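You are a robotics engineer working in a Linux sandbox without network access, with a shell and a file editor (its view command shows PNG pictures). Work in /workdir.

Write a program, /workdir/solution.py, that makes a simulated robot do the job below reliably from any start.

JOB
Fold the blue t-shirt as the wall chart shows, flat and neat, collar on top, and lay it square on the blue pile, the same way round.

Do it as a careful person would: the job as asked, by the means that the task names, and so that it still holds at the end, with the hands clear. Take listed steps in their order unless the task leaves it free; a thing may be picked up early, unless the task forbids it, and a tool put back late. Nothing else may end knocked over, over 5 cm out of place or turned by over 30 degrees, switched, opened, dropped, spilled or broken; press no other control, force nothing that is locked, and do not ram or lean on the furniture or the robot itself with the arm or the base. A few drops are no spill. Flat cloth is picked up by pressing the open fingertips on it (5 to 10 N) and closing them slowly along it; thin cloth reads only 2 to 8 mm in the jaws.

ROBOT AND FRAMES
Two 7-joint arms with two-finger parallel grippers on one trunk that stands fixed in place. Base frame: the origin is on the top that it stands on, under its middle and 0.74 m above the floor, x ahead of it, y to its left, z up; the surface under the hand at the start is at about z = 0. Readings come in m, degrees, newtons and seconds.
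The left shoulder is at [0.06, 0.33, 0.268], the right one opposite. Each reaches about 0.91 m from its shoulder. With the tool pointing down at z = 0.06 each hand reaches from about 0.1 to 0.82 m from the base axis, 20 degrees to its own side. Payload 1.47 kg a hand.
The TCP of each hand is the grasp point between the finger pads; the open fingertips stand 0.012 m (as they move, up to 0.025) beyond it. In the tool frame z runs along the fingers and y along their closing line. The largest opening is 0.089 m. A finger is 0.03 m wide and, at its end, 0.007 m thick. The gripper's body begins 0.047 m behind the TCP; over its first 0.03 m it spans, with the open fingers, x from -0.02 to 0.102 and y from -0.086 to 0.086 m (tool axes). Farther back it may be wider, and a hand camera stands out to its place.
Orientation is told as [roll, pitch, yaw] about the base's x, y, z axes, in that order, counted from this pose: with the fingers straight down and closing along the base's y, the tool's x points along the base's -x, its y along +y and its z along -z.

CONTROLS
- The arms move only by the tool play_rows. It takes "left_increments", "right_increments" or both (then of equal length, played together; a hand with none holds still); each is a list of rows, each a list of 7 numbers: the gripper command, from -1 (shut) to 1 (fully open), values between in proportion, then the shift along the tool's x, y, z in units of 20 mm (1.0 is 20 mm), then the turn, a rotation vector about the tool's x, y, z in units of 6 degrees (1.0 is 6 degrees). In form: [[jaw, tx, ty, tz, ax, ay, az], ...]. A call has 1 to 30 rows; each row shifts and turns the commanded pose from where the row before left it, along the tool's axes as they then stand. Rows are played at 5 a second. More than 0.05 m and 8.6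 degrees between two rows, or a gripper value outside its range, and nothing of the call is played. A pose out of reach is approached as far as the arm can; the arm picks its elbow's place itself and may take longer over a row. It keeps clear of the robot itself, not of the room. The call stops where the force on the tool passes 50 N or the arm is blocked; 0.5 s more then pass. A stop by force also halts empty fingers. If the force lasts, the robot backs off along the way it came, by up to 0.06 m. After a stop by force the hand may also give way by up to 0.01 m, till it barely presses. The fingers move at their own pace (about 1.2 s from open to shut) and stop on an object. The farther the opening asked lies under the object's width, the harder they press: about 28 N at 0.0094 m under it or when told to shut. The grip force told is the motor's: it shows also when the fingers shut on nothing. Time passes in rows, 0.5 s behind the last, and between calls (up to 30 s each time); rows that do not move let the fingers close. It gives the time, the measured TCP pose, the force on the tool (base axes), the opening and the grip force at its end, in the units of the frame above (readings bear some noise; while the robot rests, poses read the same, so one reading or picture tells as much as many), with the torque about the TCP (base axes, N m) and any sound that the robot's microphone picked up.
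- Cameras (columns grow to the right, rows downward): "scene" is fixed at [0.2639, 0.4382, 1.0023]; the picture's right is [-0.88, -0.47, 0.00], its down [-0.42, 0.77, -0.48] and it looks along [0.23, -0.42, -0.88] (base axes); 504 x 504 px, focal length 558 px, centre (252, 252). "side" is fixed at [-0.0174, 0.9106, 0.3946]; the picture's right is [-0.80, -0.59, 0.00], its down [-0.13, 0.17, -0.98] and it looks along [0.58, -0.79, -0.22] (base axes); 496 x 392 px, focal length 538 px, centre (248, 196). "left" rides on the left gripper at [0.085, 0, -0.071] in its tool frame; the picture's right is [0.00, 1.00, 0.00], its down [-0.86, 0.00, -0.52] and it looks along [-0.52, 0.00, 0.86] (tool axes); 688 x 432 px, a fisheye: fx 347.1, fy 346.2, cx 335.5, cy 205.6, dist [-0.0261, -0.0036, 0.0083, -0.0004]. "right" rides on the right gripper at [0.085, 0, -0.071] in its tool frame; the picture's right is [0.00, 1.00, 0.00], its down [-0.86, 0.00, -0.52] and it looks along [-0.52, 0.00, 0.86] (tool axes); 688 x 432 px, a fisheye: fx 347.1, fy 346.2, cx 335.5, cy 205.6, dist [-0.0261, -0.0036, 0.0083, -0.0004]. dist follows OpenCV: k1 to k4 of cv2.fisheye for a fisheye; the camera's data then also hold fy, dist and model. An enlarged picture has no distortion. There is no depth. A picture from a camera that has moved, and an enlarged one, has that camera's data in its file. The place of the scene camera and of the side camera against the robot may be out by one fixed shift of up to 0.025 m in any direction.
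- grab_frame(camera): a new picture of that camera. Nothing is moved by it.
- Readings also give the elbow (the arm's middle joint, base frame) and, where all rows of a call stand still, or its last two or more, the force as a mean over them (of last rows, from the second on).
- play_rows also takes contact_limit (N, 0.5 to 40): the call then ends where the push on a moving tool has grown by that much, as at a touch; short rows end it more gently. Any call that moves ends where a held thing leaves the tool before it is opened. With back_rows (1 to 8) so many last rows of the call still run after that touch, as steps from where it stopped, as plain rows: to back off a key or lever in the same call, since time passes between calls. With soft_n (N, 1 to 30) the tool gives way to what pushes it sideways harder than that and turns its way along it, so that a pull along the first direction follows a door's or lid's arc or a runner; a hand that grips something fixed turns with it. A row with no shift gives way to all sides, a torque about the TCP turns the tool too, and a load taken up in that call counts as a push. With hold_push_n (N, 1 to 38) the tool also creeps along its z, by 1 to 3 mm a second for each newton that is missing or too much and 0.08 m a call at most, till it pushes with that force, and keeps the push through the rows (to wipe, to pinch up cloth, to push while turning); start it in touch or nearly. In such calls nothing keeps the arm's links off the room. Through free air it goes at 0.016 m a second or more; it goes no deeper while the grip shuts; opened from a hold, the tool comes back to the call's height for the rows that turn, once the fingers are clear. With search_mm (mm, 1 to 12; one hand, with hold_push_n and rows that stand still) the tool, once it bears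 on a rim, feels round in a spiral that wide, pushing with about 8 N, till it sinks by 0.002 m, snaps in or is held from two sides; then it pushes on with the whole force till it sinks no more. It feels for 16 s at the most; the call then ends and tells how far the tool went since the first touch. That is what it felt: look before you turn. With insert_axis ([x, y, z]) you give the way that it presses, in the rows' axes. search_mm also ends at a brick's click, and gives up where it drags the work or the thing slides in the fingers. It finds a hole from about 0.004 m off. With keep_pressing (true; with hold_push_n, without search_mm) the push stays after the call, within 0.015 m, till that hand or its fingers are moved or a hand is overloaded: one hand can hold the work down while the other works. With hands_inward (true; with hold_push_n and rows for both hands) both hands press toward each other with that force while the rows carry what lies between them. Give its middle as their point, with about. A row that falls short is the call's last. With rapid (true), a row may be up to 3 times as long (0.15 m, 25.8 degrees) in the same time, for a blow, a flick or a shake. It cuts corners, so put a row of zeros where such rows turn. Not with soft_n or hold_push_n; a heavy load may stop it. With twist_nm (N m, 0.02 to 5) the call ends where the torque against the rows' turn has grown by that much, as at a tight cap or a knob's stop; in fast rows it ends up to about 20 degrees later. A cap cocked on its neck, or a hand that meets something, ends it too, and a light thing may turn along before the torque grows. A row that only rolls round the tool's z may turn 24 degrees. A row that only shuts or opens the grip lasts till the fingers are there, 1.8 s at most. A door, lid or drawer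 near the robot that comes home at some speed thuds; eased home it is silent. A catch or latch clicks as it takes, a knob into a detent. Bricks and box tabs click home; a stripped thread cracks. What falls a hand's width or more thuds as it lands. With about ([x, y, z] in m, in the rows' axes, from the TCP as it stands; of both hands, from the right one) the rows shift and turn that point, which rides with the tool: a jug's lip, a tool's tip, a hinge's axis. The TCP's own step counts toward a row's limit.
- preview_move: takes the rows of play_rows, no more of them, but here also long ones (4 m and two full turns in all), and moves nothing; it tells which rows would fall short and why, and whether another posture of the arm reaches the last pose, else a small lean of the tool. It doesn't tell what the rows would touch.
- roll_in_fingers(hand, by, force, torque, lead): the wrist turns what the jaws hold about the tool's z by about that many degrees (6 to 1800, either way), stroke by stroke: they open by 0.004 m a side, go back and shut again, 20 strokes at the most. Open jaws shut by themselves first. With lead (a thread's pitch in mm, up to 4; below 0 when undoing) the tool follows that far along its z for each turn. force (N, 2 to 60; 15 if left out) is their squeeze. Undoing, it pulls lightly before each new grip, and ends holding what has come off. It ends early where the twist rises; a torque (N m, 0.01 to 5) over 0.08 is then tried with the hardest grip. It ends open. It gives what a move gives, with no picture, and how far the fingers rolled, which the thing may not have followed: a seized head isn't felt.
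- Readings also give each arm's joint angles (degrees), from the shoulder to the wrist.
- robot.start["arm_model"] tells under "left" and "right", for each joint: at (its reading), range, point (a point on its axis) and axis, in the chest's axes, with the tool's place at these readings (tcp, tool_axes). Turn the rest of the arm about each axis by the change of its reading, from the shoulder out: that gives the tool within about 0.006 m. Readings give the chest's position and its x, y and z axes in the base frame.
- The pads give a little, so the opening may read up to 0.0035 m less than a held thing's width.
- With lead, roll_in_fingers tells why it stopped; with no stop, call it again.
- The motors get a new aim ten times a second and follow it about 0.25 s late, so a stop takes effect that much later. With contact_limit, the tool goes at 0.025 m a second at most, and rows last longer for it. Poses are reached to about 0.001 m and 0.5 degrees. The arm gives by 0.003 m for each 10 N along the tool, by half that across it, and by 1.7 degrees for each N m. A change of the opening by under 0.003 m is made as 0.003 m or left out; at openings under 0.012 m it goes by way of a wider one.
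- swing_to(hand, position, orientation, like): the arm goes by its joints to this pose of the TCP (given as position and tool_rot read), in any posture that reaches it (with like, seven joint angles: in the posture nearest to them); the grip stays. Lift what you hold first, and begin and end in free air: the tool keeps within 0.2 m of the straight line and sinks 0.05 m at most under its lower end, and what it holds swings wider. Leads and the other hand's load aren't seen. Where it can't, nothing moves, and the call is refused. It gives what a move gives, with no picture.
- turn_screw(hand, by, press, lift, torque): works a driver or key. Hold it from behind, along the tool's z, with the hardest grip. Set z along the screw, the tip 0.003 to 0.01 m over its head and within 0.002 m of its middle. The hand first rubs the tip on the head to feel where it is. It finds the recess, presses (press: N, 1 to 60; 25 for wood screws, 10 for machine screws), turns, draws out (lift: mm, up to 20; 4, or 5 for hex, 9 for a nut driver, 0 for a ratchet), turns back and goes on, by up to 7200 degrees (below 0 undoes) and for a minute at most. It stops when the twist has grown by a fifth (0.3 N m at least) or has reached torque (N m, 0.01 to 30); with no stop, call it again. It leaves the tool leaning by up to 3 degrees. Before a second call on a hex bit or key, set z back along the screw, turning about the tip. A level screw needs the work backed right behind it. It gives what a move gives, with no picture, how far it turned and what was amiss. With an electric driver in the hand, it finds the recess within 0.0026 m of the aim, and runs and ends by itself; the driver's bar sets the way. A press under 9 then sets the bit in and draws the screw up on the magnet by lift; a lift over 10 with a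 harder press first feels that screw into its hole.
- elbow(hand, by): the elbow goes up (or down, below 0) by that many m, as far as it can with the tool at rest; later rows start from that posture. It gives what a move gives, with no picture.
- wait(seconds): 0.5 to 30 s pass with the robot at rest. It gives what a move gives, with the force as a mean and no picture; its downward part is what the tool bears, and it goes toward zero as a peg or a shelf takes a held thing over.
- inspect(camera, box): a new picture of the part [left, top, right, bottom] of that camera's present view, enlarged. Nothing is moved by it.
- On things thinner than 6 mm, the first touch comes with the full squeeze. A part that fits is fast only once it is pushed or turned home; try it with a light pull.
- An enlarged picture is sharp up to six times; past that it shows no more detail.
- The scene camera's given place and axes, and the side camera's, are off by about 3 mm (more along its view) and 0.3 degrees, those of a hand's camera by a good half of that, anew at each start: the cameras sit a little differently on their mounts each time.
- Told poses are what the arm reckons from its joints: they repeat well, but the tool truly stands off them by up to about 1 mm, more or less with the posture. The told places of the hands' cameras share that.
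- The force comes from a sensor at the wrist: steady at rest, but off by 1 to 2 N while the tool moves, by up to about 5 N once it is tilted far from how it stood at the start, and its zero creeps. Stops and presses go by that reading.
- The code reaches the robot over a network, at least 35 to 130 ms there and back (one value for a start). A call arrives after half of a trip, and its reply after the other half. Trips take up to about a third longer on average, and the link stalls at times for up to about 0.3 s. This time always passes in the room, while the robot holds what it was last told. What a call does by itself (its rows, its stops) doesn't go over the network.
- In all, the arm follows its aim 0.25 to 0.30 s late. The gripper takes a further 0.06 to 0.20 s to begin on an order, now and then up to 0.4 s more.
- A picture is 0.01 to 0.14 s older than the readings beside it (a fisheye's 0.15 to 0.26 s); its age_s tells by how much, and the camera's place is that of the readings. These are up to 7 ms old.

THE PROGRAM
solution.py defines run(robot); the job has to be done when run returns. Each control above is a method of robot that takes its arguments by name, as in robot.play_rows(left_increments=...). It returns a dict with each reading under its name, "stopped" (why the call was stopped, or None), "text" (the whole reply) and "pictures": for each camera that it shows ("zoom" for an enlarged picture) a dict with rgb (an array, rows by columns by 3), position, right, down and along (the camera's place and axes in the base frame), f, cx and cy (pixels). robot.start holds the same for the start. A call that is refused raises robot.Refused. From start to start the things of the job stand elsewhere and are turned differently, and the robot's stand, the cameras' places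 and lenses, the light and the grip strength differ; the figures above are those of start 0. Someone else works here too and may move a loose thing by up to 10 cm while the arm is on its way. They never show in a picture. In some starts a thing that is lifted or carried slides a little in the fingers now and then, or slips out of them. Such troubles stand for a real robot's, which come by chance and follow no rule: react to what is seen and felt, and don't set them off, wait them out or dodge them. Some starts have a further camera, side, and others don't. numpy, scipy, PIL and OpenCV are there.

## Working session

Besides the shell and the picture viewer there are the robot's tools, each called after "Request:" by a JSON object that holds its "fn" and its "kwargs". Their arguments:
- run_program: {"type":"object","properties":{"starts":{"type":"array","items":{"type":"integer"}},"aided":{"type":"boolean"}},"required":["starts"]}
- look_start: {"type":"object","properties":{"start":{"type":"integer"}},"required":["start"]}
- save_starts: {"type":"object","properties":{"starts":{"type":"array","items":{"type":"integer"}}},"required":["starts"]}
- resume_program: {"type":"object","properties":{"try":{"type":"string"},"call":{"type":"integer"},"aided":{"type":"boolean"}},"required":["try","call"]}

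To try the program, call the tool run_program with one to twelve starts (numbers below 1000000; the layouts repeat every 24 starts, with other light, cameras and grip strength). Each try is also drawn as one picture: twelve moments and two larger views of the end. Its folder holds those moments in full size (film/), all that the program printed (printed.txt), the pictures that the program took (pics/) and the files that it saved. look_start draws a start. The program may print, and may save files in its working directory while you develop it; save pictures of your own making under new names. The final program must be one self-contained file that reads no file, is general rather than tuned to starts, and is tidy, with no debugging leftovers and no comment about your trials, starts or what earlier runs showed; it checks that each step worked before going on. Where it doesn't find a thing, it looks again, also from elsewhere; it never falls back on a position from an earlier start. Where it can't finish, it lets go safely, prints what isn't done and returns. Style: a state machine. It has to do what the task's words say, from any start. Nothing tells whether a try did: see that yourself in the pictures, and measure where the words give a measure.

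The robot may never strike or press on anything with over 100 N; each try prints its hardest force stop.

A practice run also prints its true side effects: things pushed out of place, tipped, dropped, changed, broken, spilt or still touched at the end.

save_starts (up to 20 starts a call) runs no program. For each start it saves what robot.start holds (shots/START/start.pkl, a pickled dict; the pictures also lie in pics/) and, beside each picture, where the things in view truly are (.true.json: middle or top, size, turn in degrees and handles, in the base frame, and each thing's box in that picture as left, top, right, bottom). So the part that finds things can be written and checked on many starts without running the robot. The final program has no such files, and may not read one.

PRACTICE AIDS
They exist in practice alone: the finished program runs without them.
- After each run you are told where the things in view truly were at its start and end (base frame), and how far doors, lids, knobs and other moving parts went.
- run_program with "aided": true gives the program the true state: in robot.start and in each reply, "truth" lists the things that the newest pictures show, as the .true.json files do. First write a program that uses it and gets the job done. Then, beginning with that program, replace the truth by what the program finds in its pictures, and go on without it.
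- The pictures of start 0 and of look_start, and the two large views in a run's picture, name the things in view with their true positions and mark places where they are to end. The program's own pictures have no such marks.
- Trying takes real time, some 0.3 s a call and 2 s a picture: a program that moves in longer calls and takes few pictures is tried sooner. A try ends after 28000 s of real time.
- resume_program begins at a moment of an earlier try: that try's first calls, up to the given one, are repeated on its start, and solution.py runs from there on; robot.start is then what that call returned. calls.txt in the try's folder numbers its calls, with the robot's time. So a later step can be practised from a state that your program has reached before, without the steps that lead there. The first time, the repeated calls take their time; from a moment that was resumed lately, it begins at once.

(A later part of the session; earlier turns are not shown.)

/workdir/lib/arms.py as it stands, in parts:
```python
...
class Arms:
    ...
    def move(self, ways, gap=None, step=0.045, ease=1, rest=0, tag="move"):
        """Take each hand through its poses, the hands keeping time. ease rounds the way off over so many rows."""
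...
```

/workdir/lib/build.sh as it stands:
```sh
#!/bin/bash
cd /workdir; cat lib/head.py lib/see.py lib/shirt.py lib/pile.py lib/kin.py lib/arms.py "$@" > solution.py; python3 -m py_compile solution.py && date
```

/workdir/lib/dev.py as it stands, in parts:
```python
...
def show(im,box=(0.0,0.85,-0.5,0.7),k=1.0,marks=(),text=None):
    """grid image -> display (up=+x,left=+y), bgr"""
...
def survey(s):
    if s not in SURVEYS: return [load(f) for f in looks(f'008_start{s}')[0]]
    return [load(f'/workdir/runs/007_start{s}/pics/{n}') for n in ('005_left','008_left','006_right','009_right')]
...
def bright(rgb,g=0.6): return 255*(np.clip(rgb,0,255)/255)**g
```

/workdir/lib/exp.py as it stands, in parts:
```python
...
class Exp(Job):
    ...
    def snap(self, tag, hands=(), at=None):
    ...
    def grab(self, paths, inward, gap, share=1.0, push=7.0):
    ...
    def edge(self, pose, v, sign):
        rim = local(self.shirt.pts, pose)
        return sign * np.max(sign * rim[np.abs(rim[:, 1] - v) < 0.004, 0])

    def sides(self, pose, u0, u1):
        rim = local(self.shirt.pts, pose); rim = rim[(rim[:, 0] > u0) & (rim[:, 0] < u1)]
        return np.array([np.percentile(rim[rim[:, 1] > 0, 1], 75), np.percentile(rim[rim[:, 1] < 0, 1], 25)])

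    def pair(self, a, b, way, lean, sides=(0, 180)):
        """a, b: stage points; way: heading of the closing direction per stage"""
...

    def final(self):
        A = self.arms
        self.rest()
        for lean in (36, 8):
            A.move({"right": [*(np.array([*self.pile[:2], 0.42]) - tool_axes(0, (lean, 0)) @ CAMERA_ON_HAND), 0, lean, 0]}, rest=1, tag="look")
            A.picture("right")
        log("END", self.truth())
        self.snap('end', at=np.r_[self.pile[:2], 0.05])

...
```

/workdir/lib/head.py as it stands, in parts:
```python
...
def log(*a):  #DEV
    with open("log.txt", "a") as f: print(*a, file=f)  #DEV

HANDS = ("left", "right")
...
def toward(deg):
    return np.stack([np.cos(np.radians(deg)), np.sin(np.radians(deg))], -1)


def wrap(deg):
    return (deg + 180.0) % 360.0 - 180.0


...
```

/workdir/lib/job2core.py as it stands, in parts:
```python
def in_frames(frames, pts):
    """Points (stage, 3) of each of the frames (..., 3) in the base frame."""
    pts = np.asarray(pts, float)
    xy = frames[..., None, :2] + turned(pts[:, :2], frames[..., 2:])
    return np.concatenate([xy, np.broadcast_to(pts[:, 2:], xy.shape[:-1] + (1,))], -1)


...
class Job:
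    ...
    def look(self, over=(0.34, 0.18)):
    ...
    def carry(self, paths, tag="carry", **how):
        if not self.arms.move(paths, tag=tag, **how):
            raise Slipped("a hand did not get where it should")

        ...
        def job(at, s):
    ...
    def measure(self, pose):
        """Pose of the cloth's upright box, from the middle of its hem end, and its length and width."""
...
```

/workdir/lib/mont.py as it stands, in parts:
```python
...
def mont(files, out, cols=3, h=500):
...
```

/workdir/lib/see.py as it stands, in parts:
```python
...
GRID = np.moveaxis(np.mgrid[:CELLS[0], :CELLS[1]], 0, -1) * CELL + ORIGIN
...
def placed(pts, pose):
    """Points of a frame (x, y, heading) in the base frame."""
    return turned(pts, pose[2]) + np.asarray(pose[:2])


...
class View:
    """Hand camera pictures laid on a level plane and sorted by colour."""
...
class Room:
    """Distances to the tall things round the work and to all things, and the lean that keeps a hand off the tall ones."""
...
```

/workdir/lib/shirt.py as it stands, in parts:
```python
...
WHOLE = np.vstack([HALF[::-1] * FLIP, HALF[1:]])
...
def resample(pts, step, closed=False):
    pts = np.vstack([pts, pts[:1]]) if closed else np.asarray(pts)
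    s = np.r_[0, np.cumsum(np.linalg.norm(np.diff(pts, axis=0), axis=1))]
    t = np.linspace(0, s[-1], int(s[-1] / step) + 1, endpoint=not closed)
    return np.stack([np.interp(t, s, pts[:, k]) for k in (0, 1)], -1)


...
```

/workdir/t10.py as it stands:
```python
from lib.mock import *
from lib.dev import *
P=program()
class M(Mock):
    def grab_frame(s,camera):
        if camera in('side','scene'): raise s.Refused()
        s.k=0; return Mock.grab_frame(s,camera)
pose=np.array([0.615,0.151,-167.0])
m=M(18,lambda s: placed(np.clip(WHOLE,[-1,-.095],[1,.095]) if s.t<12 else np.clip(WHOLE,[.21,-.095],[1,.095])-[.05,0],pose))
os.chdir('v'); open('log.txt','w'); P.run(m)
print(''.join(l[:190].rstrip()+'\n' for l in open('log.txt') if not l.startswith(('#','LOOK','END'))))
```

```bash
cd /workdir; python3 x.py 013 -167
```

```text
LOOK area .0822 [[.604, .206, .012], [.621, .119, .016], [.304, .007, .017], [.296, .048, .022]] [.205, .054, .002] .56 .035
MEASURE [.433 .198] 2.9047520446777355 [.442 .2 ]
HEM [ .083 -.085] [ .084 -.079] [np.float64(0.4243932690794192), np.float64(0.4243265548163008)]
PLAN .013 [[103.0, -7.0, -16.0], [103.0, -7.0, -2.0]] [[103.0, -14.0, 17.0], [103.0, -3.0, 14.0]]
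#8 down | l [.597 .24 .011] [103 -6 -16] F[-.5, .1, .0] w31.9 | r [.634 .076 .011] [103 -14 17] F[.6, .5, 1.1] w31.9
#9 pinch | l [.585 .235 .004] [104 -6 -16] F[2.1, 1.0, 5.7] w2.9 | r [.62 .074 .006] [103 -14 18] F[3.0, .3, 6.7] w2.4
#16 pull | l [.626 .248 .012] [103 2 -14] F[-.8, .2, .2] w2.9 | r [.665 .081 .011] [103 6 13] F[.1, -.1, -.3] w1.9
 short .0065 [array([-21., 36., 27., 108., -3., 37., 106.]), array([ 45., 59., -21., 66., 34., 49., -89.])]
#17 hem | l [.391 .19 .185] [103 3 -13] F[-.5, .1, .2] w2.9 | r [.43 .025 .184] [103 -3 14] F[.4, .2, .3] w1.9
#20 hem | l [.219 .149 .015] [103 -7 -2] F[-.2, -.2, .1] w2.9 | r [ .258 -.02 .018] [103 -3 13] F[.4, .6, .2] w1.9
#25 open | l [.21 .147 .015] [103 -7 -2] F[-.5, .0, -.3] w19.7 | r [ .248 -.022 .018] [103 -3 13] F[.5, .4, .1] w19.9
#26 away | l [.195 .143 .108] [103 -7 -2] F[-.5, -.1, -.3] w19.7 | r [ .234 -.025 .112] [103 -3 13] F[.3, .3, .2] w19.9
LOOK area .0411 [[.217, .112, .006], [.25, .017, .006], [.322, .022, .015], [.321, .062, .021]] [.228, .068, .002] .29 .044
MEASURE [.213 .202] 3.673807411193849 [.218 .203]
TURN [ .076 -.076] [np.float64(0.1830171929324884), np.float64(0.18770192860529206)] [.213 .202]
PLAN right .028 [[14.0, -3.0, 12.0], [14.0, -3.0, 12.0], [14.0, -3.0, 12.0], [14.0, -3.0, 12.0], [7.0, -46.0, 22.0], [7.0, -43.0, 20.0], [7.0, -41.0, 7.0], [7.0, -41.0, 7.0]]
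PLAN left .034 [[14.0, -15.0, -16.0], [14.0, -4.0, -4.0], [14.0, 3.0, -12.0], [14.0, 3.0, -12.0], [7.0, -3.0, -12.0], [7.0, -3.0, -12.0], [7.0, -38.0, -17.0], [7.0, -38.0, -17.0]]
#35 down | l [.224 .164 .013] [ 14 -15 -16] F[-.6, -.5, -.1] w39.6 | r [ .275 -.02 .008] [14 -3 12] F[.3, -.2, .5] w40.1
#36 pinch | l [.23 .145 .009] [ 14 -14 -16] F[-1.5, 2.6, 10.0] w6.0 | r [.272 . .006] [14 -3 12] F[.7, -1.8, 7.3] w3.6
#41 lift | l [ .145 -.205 .254] [ 7 -2 -12] F[-.4, .3, -.3] w4.3 | r [ .16 -.356 .263] [ 7 -46 22] F[1.5, .4, .6] w2.4
#46 lay | l [ .34 -.181 .061] [ 7 -39 -17] F[-2.1, -1.2, 2.6] w4.1 | r [ .355 -.332 .061] [ 7 -41 8] F[.7, .6, 1.0] w2.4
#51 open | l [ .339 -.168 .06 ] [ 7 -39 -17] F[-.3, -.9, -.7] w24.0 | r [ .357 -.344 .062] [ 7 -41 7] F[.9, .3, 1.2] w23.5
#52 away | l [ .376 -.143 .149] [ 7 -39 -16] F[-.4, -1.1, -1.2] w24.0 | r [ .399 -.36 .152] [ 7 -41 7] F[1.0, .4, .8] w23.5
END [{name: blue t-shirt, centre: [.268, -.216, .054], corners: [[.169, -.144, .039], [.224, -.318, .06], [.375, -.352, .06], [.307, -.111, .063]], top_z: .091, own_corners: [[.306, -.193, .077], [.333, -.377, .051], [.193, -.168, .018], [.272, -.26, .056]], lies_open: .28, neck: [.267, -.123, .047]}]
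```

View /workdir/v/a.png

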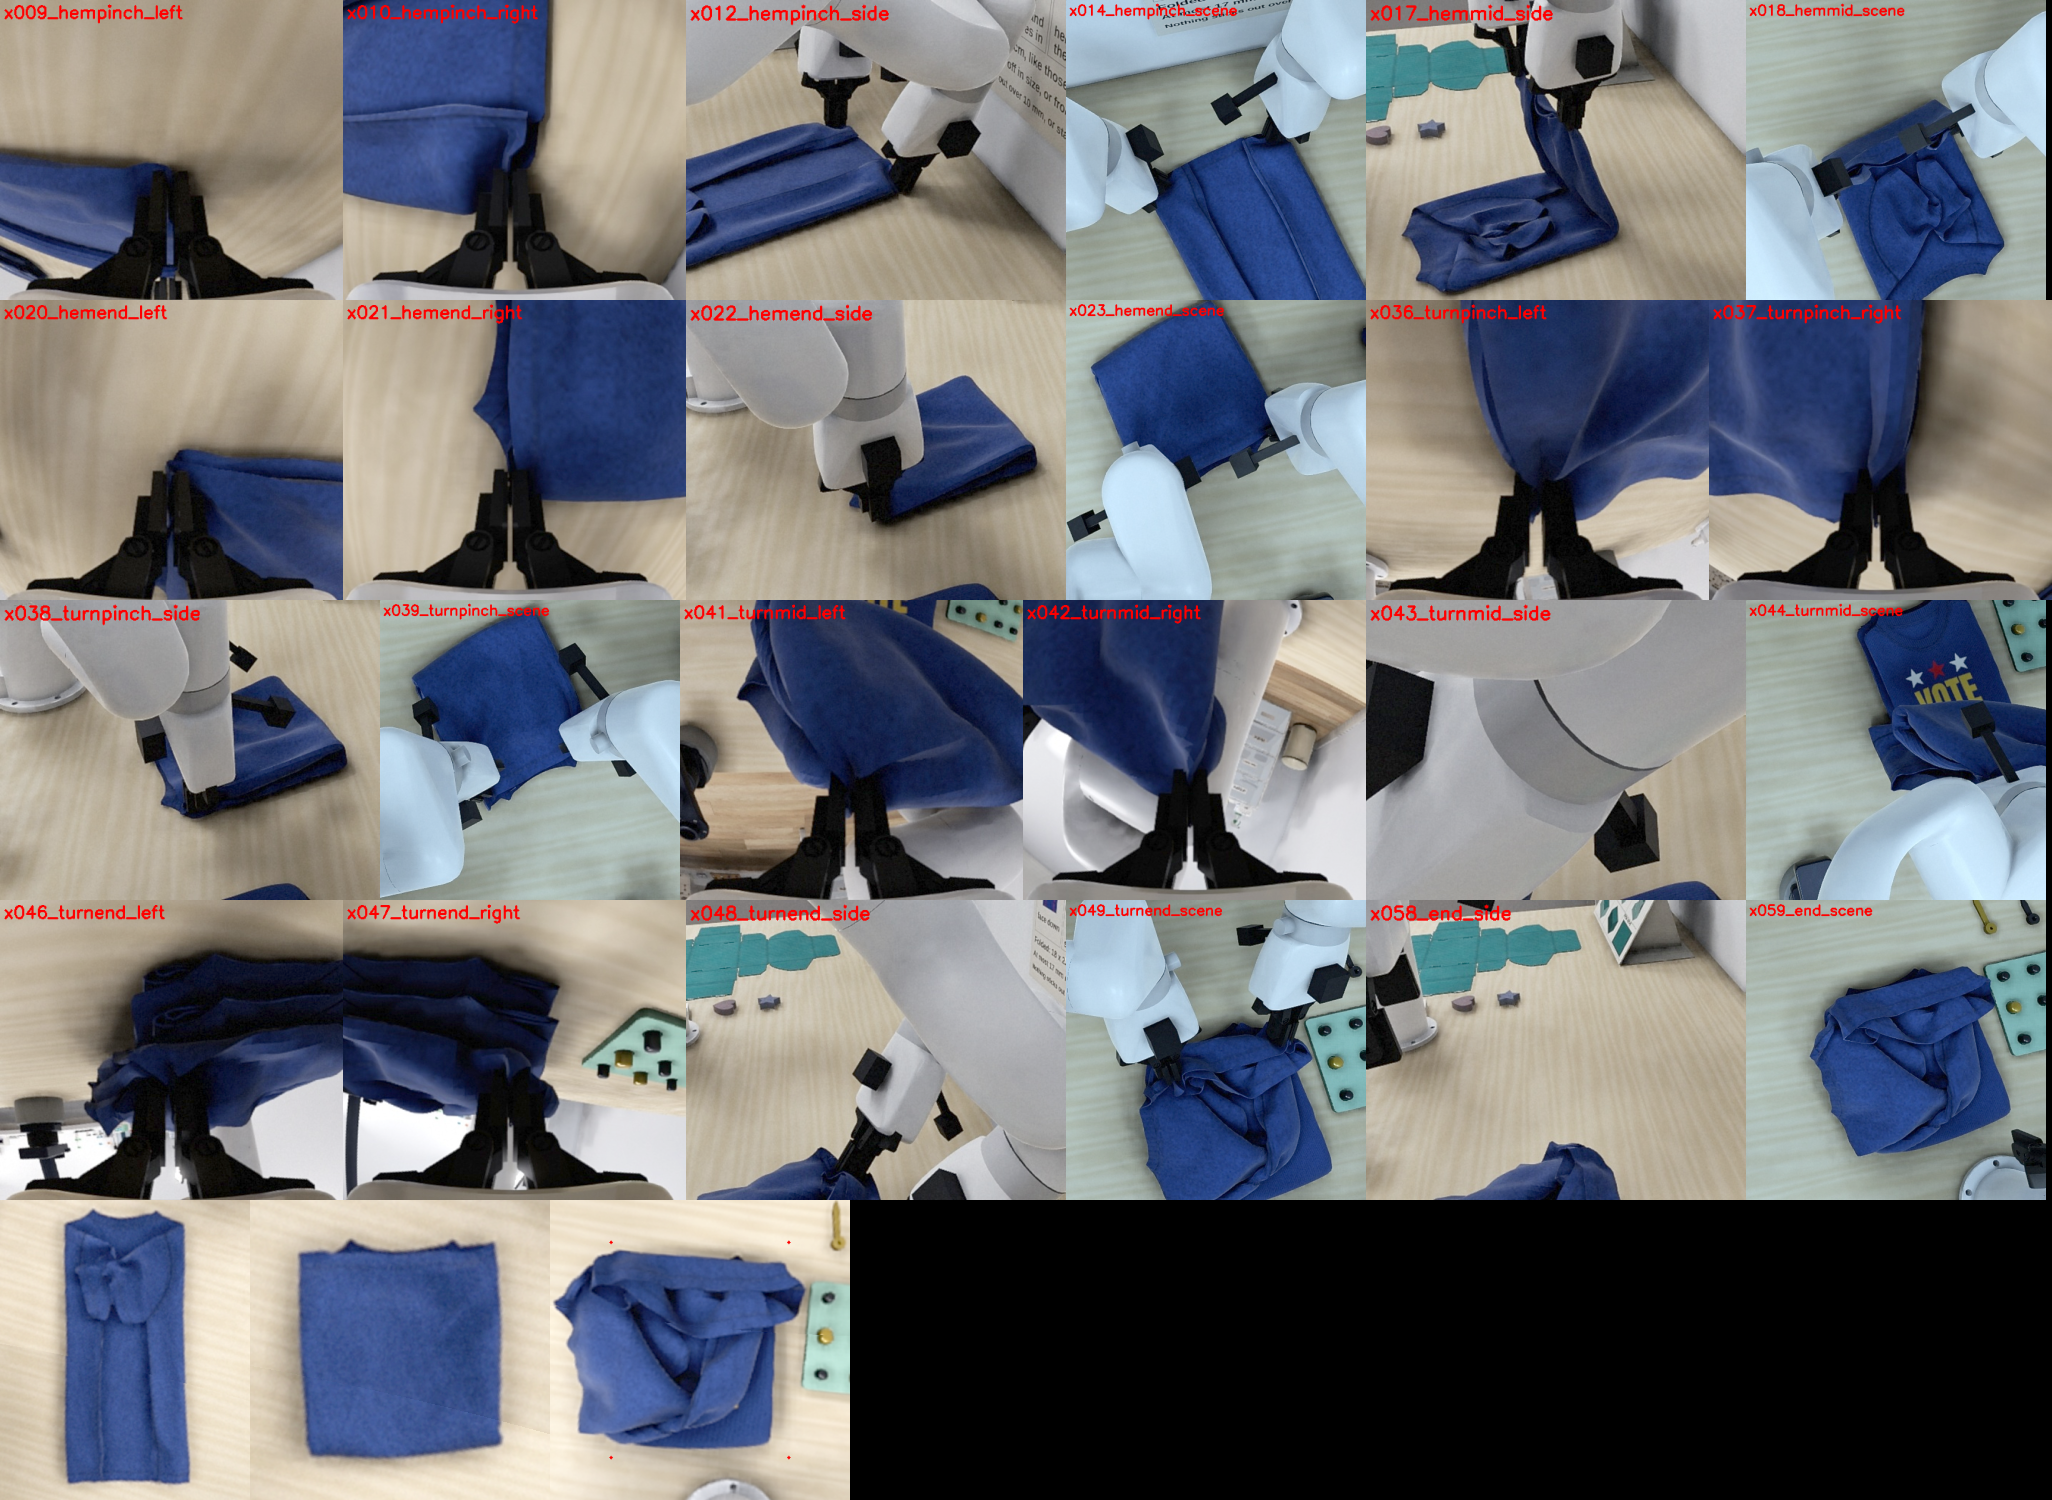

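```bash
cd /workdir; sed -n '135,143p' runs/013_start18/calls.txt | tr '\n' ';'; python3 - <<'E'
s=open('lib/exp.py').read()
s=s.replace("    def final(self):",'''    def turn_fold(self, bite=0.025, tilt=0, inset=0.025, wide=0.002, z1=0.014, far=0.01, gap=0.045, share=1.0, drag=0.05, step=0.048, lean1=0, snap=False):
        pose, size = self.measure(self.pose)
        vs = self.sides(pose, 0.02, 0.07) - [inset, -inset]
        us = [self.edge(pose, v, -1) + bite for v in vs]
        log("TURN", vs, us, size)
        hang = size[0] - np.mean(us); top = self.pile_top
        arcs = []
        for u, v, s in zip(us, vs, (1, -1)):
            w = v + s * wide
            up = in_frames(pose, [(u, v, 0.006), (u + 0.01, w, 0.025), (u + 0.6 * hang, w, 0.75 * hang), (u + 0.8 * hang, w, hang + top + 0.02)])
            u0 = -size[0] / 2 + 0.008
            w = -s * ((vs[0] - vs[1]) / 2 + wide)
            down = in_frames(self.pile, [(u0 + hang + drag, w, hang + top + 0.02), (u0 + hang + drag - 0.02, w, hang + top - 0.01), (u0 + drag + 0.03, w, top + z1 + 0.04), (u0, w, top + z1)])
            arcs.append(np.vstack([up, down]))
        ways = np.r_[[pose[2]] * 4, [pose[2] + wrap(self.pile[2] - pose[2] - 180)] * 4]
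        inward = toward(pose[2])
        paths = self.pair(*arcs, ways, toward(ways) * np.array([tilt, tilt, 0, 0, 0, 0, -lean1, -lean1])[:, None])
        self.grab(paths, {hand: inward for hand in HANDS}, gap, share)
        if snap:
            self.carry({hand: q[1:5] for hand, q in paths.items()}, "lift", ease=3, step=step)
            self.snap('turnmid', HANDS)
            self.carry({hand: q[5:] for hand, q in paths.items()}, "lay", ease=2, step=step)
        else:
            self.carry({hand: q[1:] for hand, q in paths.items()}, "lift", ease=2, step=step)
        self.snap('turnend', HANDS)
        A = self.arms; way = -toward(self.pile[2])
        A.move({hand: A.pose(hand) + np.r_[way * 0.008, 0, 0, 0, 0] for hand in HANDS}, gap=0.022, tag="open")
        A.move({hand: [A.pose(hand) + np.r_[way * d, z, 0, 0, 0] for d, z in ((0.004, 0.02), (-0.02, 0.05), (-0.05, 0.09))] for hand in HANDS}, step=0.025, tag="away")
        self.final()

    def final(self):''')
open('lib/exp.py','w').write(s)
E
cat > lib/s.py <<'E'
def script(job):
    job.look((0.33, 0.09))
    job.turn_fold()
E
lib/build.sh lib/job2core.py lib/exp.py lib/s.py; sed -i 's/s.t<12/s.t<float(sys.argv[1])/' t10.py; python3 t10.py 0
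```

```text
135 226.9 s play_rows;136 229.6 s play_rows;137 231.8 s play_rows;138 233.6 s play_rows;139 236.2 s play_rows;140 236.2 s grab_frame;141 237.8 s play_rows;142 237.9 s grab_frame;143 240.3 s play_rows;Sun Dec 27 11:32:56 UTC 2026
MEASURE [0.22  0.189] 2.6471865463256847 [0.225 0.189]
TURN [ 0.069 -0.069] [np.float64(0.02594490420740047), np.float64(0.025275377829808734)] [0.22  0.189]
PLAN 0.03 [[103.0, 0.0, 0.0], [80.0, 0.0, 0.0]] [[-77.0, 0.0, 0.0], [-82.0, -35.0, 7.0]]
```

Request:
{"fn": "resume_program", "kwargs": {"try": "013_start18", "call": 138, "aided": true}}

```text
start 18: the program ran to its end; ended at 263 s after 26 calls; force stops 0; side effects: tee is still touched; picture: runs/014_start18/film.png
truly, at the start (base frame, m): blue t-shirt middle [0.477, 0.055, 0.022], its own corners (two of the hem, then the upper outer ends) [[0.468, 0.085, 0.001], [0.452, 0.06, 0.002], [0.509, 0.007, 0.001], [0.388, 0.062, 0.006]], the middle of its top edge [0.555, 0.075, 0.012], 25% lying open; star paperweight middle [0.255, 0.421, 0.008], turned -82.0 degrees; folded blue t-shirt middle [0.273, -0.269, 0.031], turned -84.0 degrees; folded blue t-shirt middle [0.285, -0.26, 0.01], turned -87.0 degrees; heart paperweight middle [0.163, 0.421, 0.008], turned -100.0 degrees; teal mailer right lid wing middle [0.313, 0.632, 0.002], turned to 0.0 degrees (shut 90.0, open 0.0); minute hand middle [0.446, -0.426, 0.004], turned -82.0 degrees; small hour marker middle [0.353, -0.422, 0.012], turned -90.0 degrees
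truly, at the end (base frame, m): blue t-shirt middle [0.238, -0.274, 0.054], its own corners (two of the hem, then the upper outer ends) [[0.327, -0.188, 0.047], [0.311, -0.334, 0.061], [0.273, -0.341, 0.065], [0.278, -0.299, 0.051]], the middle of its top edge [0.356, -0.263, 0.043], 31% lying open; folded blue t-shirt middle [0.273, -0.269, 0.031], turned -84.0 degrees; folded blue t-shirt middle [0.285, -0.26, 0.01], turned -87.0 degrees; small hour marker middle [0.263, -0.422, 0.012], turned -90.0 degrees; large hour marker middle [0.308, -0.422, 0.012], turned -90.0 degrees; large hour marker middle [0.263, -0.467, 0.012], turned -90.0 degrees; small hour marker middle [0.353, -0.422, 0.012], turned -90.0 degrees; small hour marker middle [0.308, -0.467, 0.012], turned -90.0 degrees; small hour marker middle [0.263, -0.512, 0.012], turned -90.0 degrees; small hour marker middle [0.353, -0.467, 0.012], turned -90.0 degrees; marker holder middle [0.308, -0.489, 0.004], turned -90.0 degrees; small hour marker middle [0.308, -0.512, 0.012], turned -90.0 degrees; large hour marker middle [0.353, -0.512, 0.012], turned -90.0 degrees; star paperweight middle [0.255, 0.421, 0.008], turned -82.0 degrees; small hour marker middle [0.263, -0.557, 0.012], turned -90.0 degrees; minute hand middle [0.446, -0.426, 0.004], turned -82.0 degrees
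truly, parts that move: teal mailer right lid wing turns from 90 (shut) to 0 (open) degrees: 0 at the start, 0 to 0 on the way, 0 at the end; teal mailer right inner wall turns from 90 (shut) to 0 (open) degrees: 0 at the start, 0 to 0 on the way, 0 at the end; teal mailer right wall top turns from 90 (shut) to 0 (open) degrees: 0 at the start, 0 to 0 on the way, 0 at the end
```

```bash
cd /workdir; python3 x.py 014 -167
```

```text
LOOK area .0412 [[.217, .112, .006], [.25, .017, .006], [.322, .022, .015], [.321, .062, .021]] [.228, .068, .002] .29 .044
MEASURE [.214 .202] 3.673284797668458 [.218 .203]
TURN [ .073 -.074] [np.float64(0.02800392263203704), np.float64(0.03278060218562673)] [.214 .202]
PLAN .031 [[104.0, .0, .0], [81.0, .0, .0]] [[-76.0, .0, .0], [-83.0, -34.0, 7.0]]
#8 down | l [.402 .186 .008] [104 0 0] F[-.6, .4, 4.0] w45.6 | r [.442 .044 .008] [-76 0 0] F[-.5, .0, 2.8] w45.1
#9 pinch | l [.384 .18 .009] [104 1 0] F[1.4, .6, 6.9] w6.7 | r [.423 .04 .01 ] [-76 1 0] F[1.7, 1.0, 6.3] w7.2
#10 lift | l [ .159 -.204 .056] [81 -1 0] F[1.6, -1.3, 2.6] w6.7 | r [ .179 -.355 .056] [-83 -35 6] F[1.3, 2.8, 3.7] w6.7
#17 open | l [ .157 -.202 .054] [80 -1 0] F[-.8, -.2, .5] w21.6 | r [ .171 -.357 .056] [-83 -35 7] F[1.6, .9, 4.4] w22.1
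 short .0071 [array([ 51., 28., 31., 111., -18., 46., 172.]), array([-16., -19., 4., 165., ., 70., 70.])]
#18 away | l [ .156 -.202 .063] [80 -1 0] F[-.3, .1, .0] w21.6 | r [ .168 -.357 .077] [-83 -35 7] F[.4, .6, 1.1] w22.1
 short .0957 [array([ 51., 27., 32., 110., -18., 48., 172.]), array([-10., -24., -3., 165., -2., 75., 72.])]
END [{name: blue t-shirt, centre: [.238, -.274, .054], corners: [[.142, -.187, .051], [.151, -.372, .049], [.347, -.363, .046], [.336, -.165, .05]], top_z: .079, own_corners: [[.327, -.188, .047], [.311, -.334, .061], [.273, -.341, .065], [.278, -.299, .051]], lies_open: .31, neck: [.356, -.263, .043]}]
```

View /workdir/v/a.png

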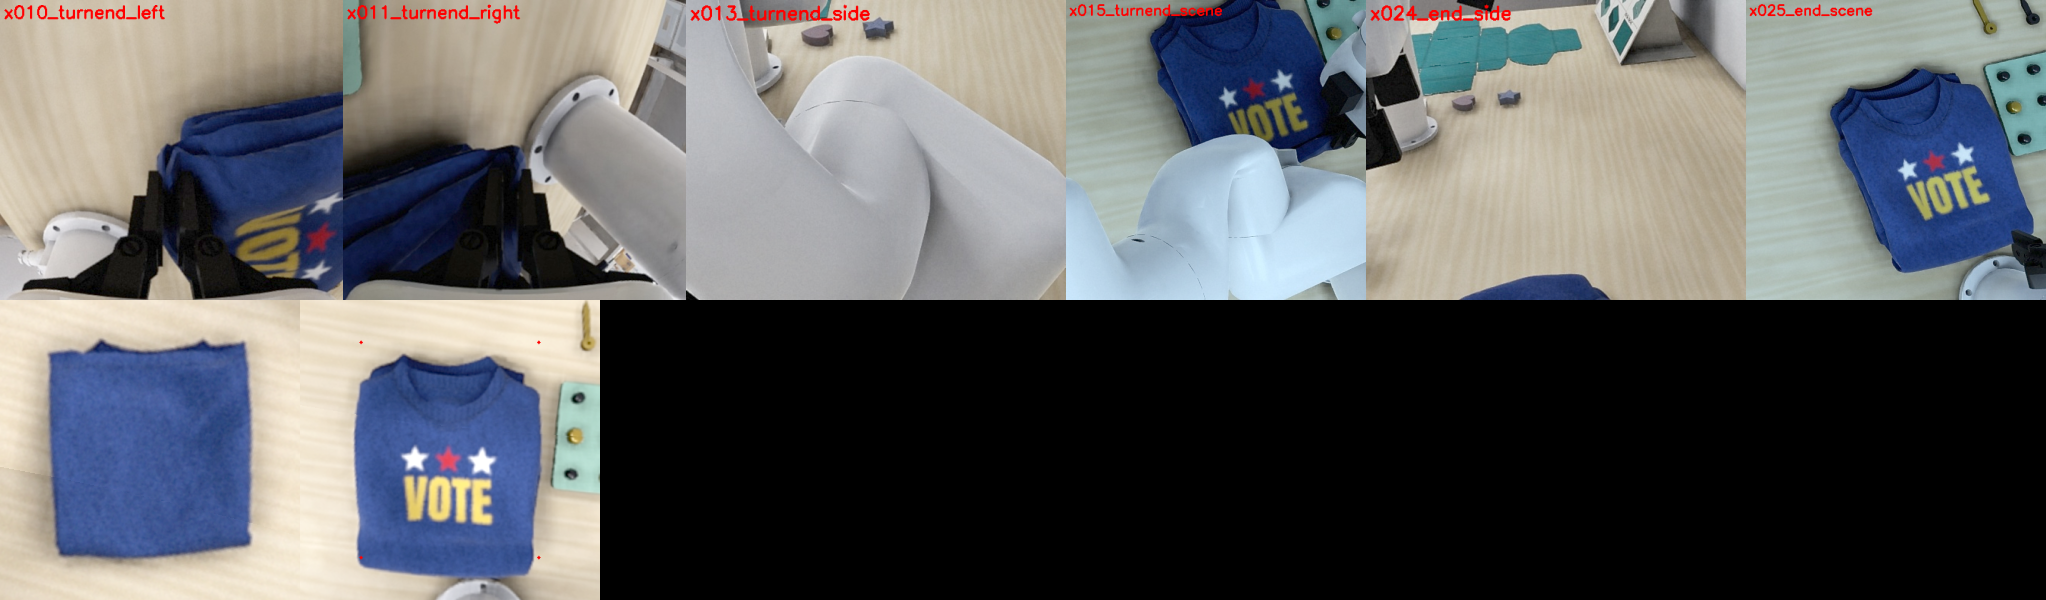

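```bash
cd /workdir
python3 - <<'E'
from lib.dev import *
ims=[]
for s in (1,2,16,8,4,11,0,19):
    sv=survey(s); v=View(sv[:2]); R=Room(v,v.cloth)
    im=bright(View(sv).rgb); edge=lambda d:GRID[np.abs(d)<0.0012]
    ims.append(show(im,box=(0.0,0.85,-0.55,0.7),k=0.76,marks=[(edge(R.from_any),(0,255,0)),(edge(R.from_tall),(0,0,255)),(placed(resample(WHOLE,0.01),[0.6,0.2,180]),(255,255,255))],text=str(s)))
mont(ims,'v/a.png',4,ims[0].shape[0])
E
```

```text
(no output)
```

View /workdir/v/a.png

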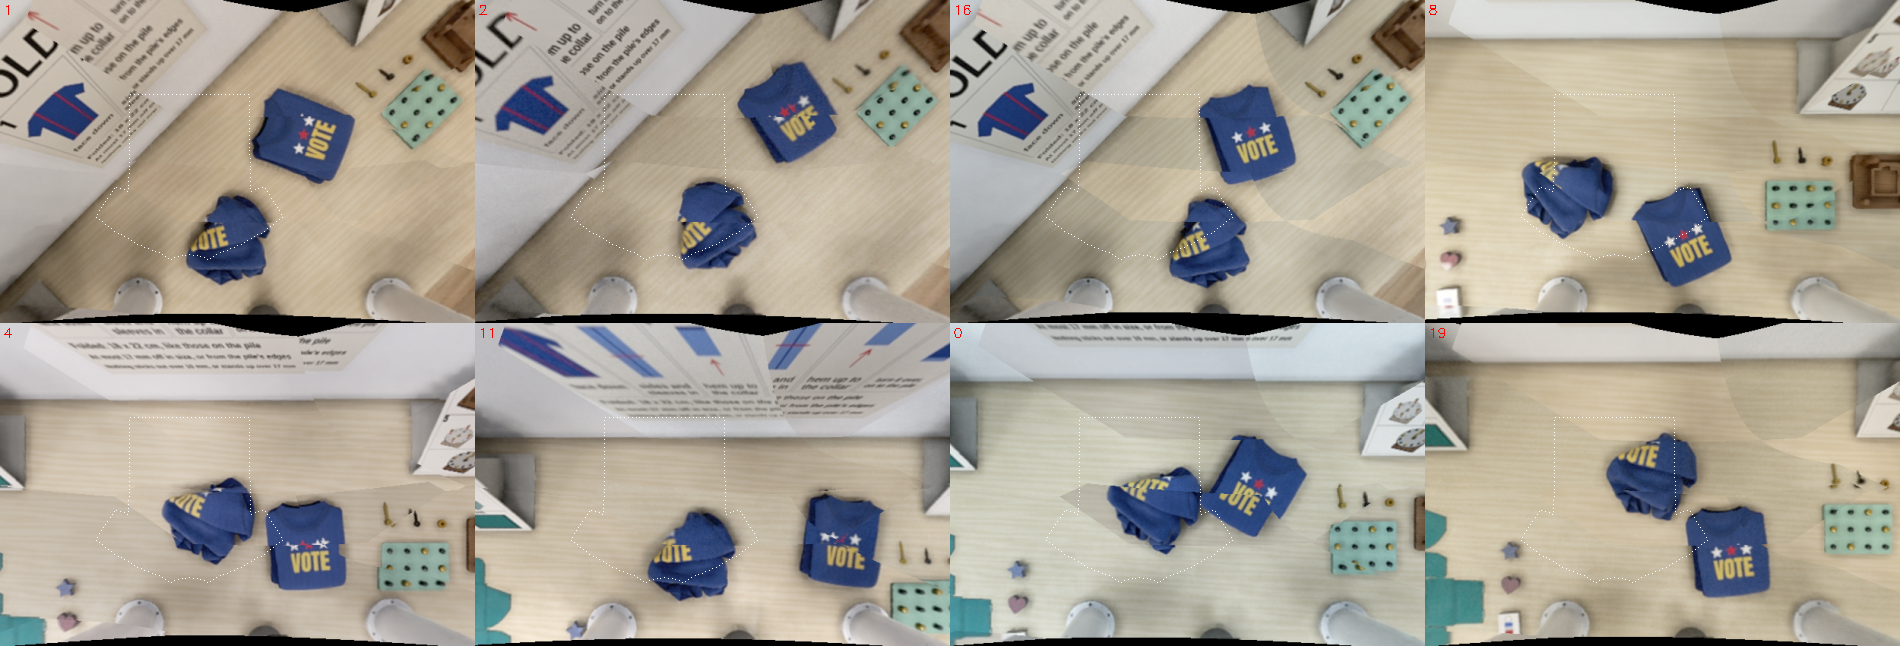

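```bash
cd /workdir; wc -l lib/*.py; cat lib/build.sh; cat lib/head.py lib/see.py
```

```text
    79 lib/arms.py
   108 lib/base.py
    29 lib/cam.py
    34 lib/dev.py
   207 lib/exp.py
    53 lib/head.py
   418 lib/job1.py
   444 lib/job2.py
   423 lib/job2core.py
   149 lib/kin.py
    55 lib/mock.py
    13 lib/mont.py
    39 lib/pile.py
     3 lib/s.py
   100 lib/see.py
    89 lib/shape.py
   111 lib/shirt.py
    34 lib/vis.py
  2388 total
#!/bin/bash
cd /workdir; cat lib/head.py lib/see.py lib/shirt.py lib/pile.py lib/kin.py lib/arms.py "$@" > solution.py; python3 -m py_compile solution.py && date
import time  #DEV

import cv2
import numpy as np
from scipy import ndimage
from scipy.spatial.transform import Rotation as Rot
np.set_printoptions(precision=3, suppress=True, linewidth=200); T0 = time.time()  #DEV
def log(*a):  #DEV
    with open("log.txt", "a") as f: print(*a, file=f)  #DEV

HANDS = ("left", "right")
SIDE = {"left": 1.0, "right": -1.0}
SHOULDER = {hand: np.array([0.06, 0.33 * SIDE[hand], 0.268]) for hand in HANDS}
BASE_RADIUS, BASE_HEIGHT, MAST_RADIUS = 0.066, 0.35, 0.05
OPEN = 0.0888
TIP = 0.025
CAMERA_ON_HAND = np.array([0.085, 0.0, -0.071 - TIP])


def unit(v):
    return np.asarray(v, float) / max(np.linalg.norm(v), 1e-9)


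def length(v):
    return np.linalg.norm(v, axis=-1, keepdims=True)


def heading(v):
    return float(np.degrees(np.arctan2(v[1], v[0])))


def toward(deg):
    return np.stack([np.cos(np.radians(deg)), np.sin(np.radians(deg))], -1)


def wrap(deg):
    return (deg + 180.0) % 360.0 - 180.0


def tool_axes(turn, lean):
    return (Rot.from_rotvec([lean[1], -lean[0], 0.0], degrees=True) * Rot.from_euler("z", turn, degrees=True)).as_matrix() @ np.diag([1.0, -1.0, -1.0])


def project(camera, points):
    """Pixels of points in a hand camera's fisheye picture; far outside it for those out of sight."""
    q = (points - np.asarray(camera["position"])) @ np.array([camera["right"], camera["down"], camera["along"]], float).T
    r = np.hypot(q[..., 0], q[..., 1])
    angle = np.arctan2(r, q[..., 2])
    scale = angle * np.polyval([*camera["dist"][::-1], 1.0], angle**2) / np.maximum(r, 1e-9)
    scale = np.where(angle < 1.0, scale, 1e3)
    return np.stack([camera["cx"] + camera["f"] * q[..., 0] * scale, camera["cy"] + camera["fy"] * q[..., 1] * scale], -1)


CELL = 0.002
ORIGIN = np.array([0.0, -0.55])
CELLS = (430, 650)
GRID = np.moveaxis(np.mgrid[:CELLS[0], :CELLS[1]], 0, -1) * CELL + ORIGIN
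FINGER_ROW = 246


def cell(p):
    ij = np.rint((np.asarray(p)[..., :2] - ORIGIN) / CELL).astype(int)
    return np.clip(ij[..., 0], 0, CELLS[0] - 1), np.clip(ij[..., 1], 0, CELLS[1] - 1)


def turned(pts, deg):
    c, s = np.cos(np.radians(deg)), np.sin(np.radians(deg))
    pts = np.asarray(pts, float)
    return np.stack([pts[..., 0] * c - pts[..., 1] * s, pts[..., 0] * s + pts[..., 1] * c], -1)


def placed(pts, pose):
    """Points of a frame (x, y, heading) in the base frame."""
    return turned(pts, pose[2]) + np.asarray(pose[:2])


def local(pts, pose):
    return turned(np.asarray(pts) - np.asarray(pose[:2]), -pose[2])


def distance_to(mask):
    return cv2.distanceTransform((~mask).astype(np.uint8), cv2.DIST_L2, 5) * CELL


def signed_distance(mask):
    return distance_to(mask) - distance_to(~mask)


def grown(mask, by):
    return distance_to(mask) <= by


def shrunk(mask, by):
    return distance_to(~mask) > by


def pieces(mask):
    """The connected parts of a mask, largest first."""
    _, labels, stats, _ = cv2.connectedComponentsWithStats(mask.astype(np.uint8))
    return [labels == k + 1 for k in np.argsort(-stats[1:, 4])[:12]]


def area(mask):
    return float(mask.sum()) * CELL**2


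class View:
    """Hand camera pictures laid on a level plane and sorted by colour."""

    def __init__(self, pictures, z=0.003):
        self.pictures = pictures
        self.rgb = np.zeros((*CELLS, 3), np.float32)
        best = np.zeros(CELLS)
        for c in pictures:
            uv = project(c, np.dstack([GRID, np.full(CELLS, z)])).astype(np.float32)
            room = np.minimum(np.minimum(uv[..., 1] - 2, FINGER_ROW - uv[..., 1]), np.minimum(uv[..., 0], c["rgb"].shape[1] - uv[..., 0]) - 2)
            top = cv2.remap(np.ascontiguousarray(c["rgb"]), uv[..., 0], uv[..., 1], cv2.INTER_LINEAR)
            self.rgb[room > best] = top[room > best]
            best = np.maximum(best, room)
        self.seen = best > 0
        r, g, b = np.moveaxis(cv2.GaussianBlur(self.rgb, (0, 0), 0.6), -1, 0)
        navy = cv2.morphologyEx(((b > 1.35 * g + 2) & (b > 1.6 * r + 2)).astype(np.uint8), cv2.MORPH_CLOSE, np.ones((3, 3))) > 0
        core = shrunk(navy, 0.006)
        around = distance_to(core)
        warm, green, light = np.log((r + 4) / (b + 4)), np.log((g + 4) / np.sqrt((r + 4) * (b + 4))), np.log(g + 4)
        ring = self.seen & (around > 0.025) & (around < 0.08) & (GRID[..., 0] > 0.12)
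        warm, green, light = (v - np.median(v[ring if ring.any() else self.seen]) for v in (warm, green, light))
        gold = (warm > 0.33) & (green > 0.06) & (light > -0.9) & (around < 0.045)
        self.cloth = ndimage.binary_opening(ndimage.binary_fill_holes(ndimage.binary_closing(navy | gold, iterations=2)))
        self.gold = gold & self.cloth
        self.red = (r > 1.7 * g + 15) & self.cloth
        self.ink = self.cloth & ~navy & shrunk(self.cloth, 0.005) | self.gold
        warm, green = (cv2.GaussianBlur(v, (0, 0), 1.3) for v in (warm, green))
        glare = np.clip((self.rgb[..., 0] - 190) / 400, 0, None)
        self.bare = self.seen & (warm > -0.11 - glare) & (warm < 0.28) & (np.abs(green) < 0.07) & (light > -1.1)


class Room:
    """Distances to the tall things round the work and to all things, and the lean that keeps a hand off the tall ones."""

    def __init__(self, view, blue):
        floor = view.bare | grown(blue, 0.014)
        floor = cv2.morphologyEx(floor.astype(np.uint8), cv2.MORPH_CLOSE, np.ones((2, 2))) > 0
        floor = pieces(shrunk(floor, 0.004))[0]
        taken = ~grown(floor, 0.004)
        taken = grown(shrunk(taken, 0.003), 0.003)
        from_base = np.min([length(GRID - SHOULDER[hand][:2])[..., 0] for hand in HANDS], 0)
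        tall = np.any([piece for piece in pieces(taken) if area(piece) > 0.03], 0) & (GRID[..., 0] > 0.08) & (from_base > 0.11)
        tall |= length(GRID)[..., 0] < MAST_RADIUS
        self.from_tall = signed_distance(tall)
        self.from_any = signed_distance(taken | tall | (from_base < BASE_RADIUS) | (GRID[..., 0] < 0.03))
        slope = np.stack(np.gradient(ndimage.gaussian_filter(self.from_tall, 5), CELL), -1)
        self.shy = -slope * np.clip((0.1 - self.from_tall) * 400, 0, 28)[..., None]
```

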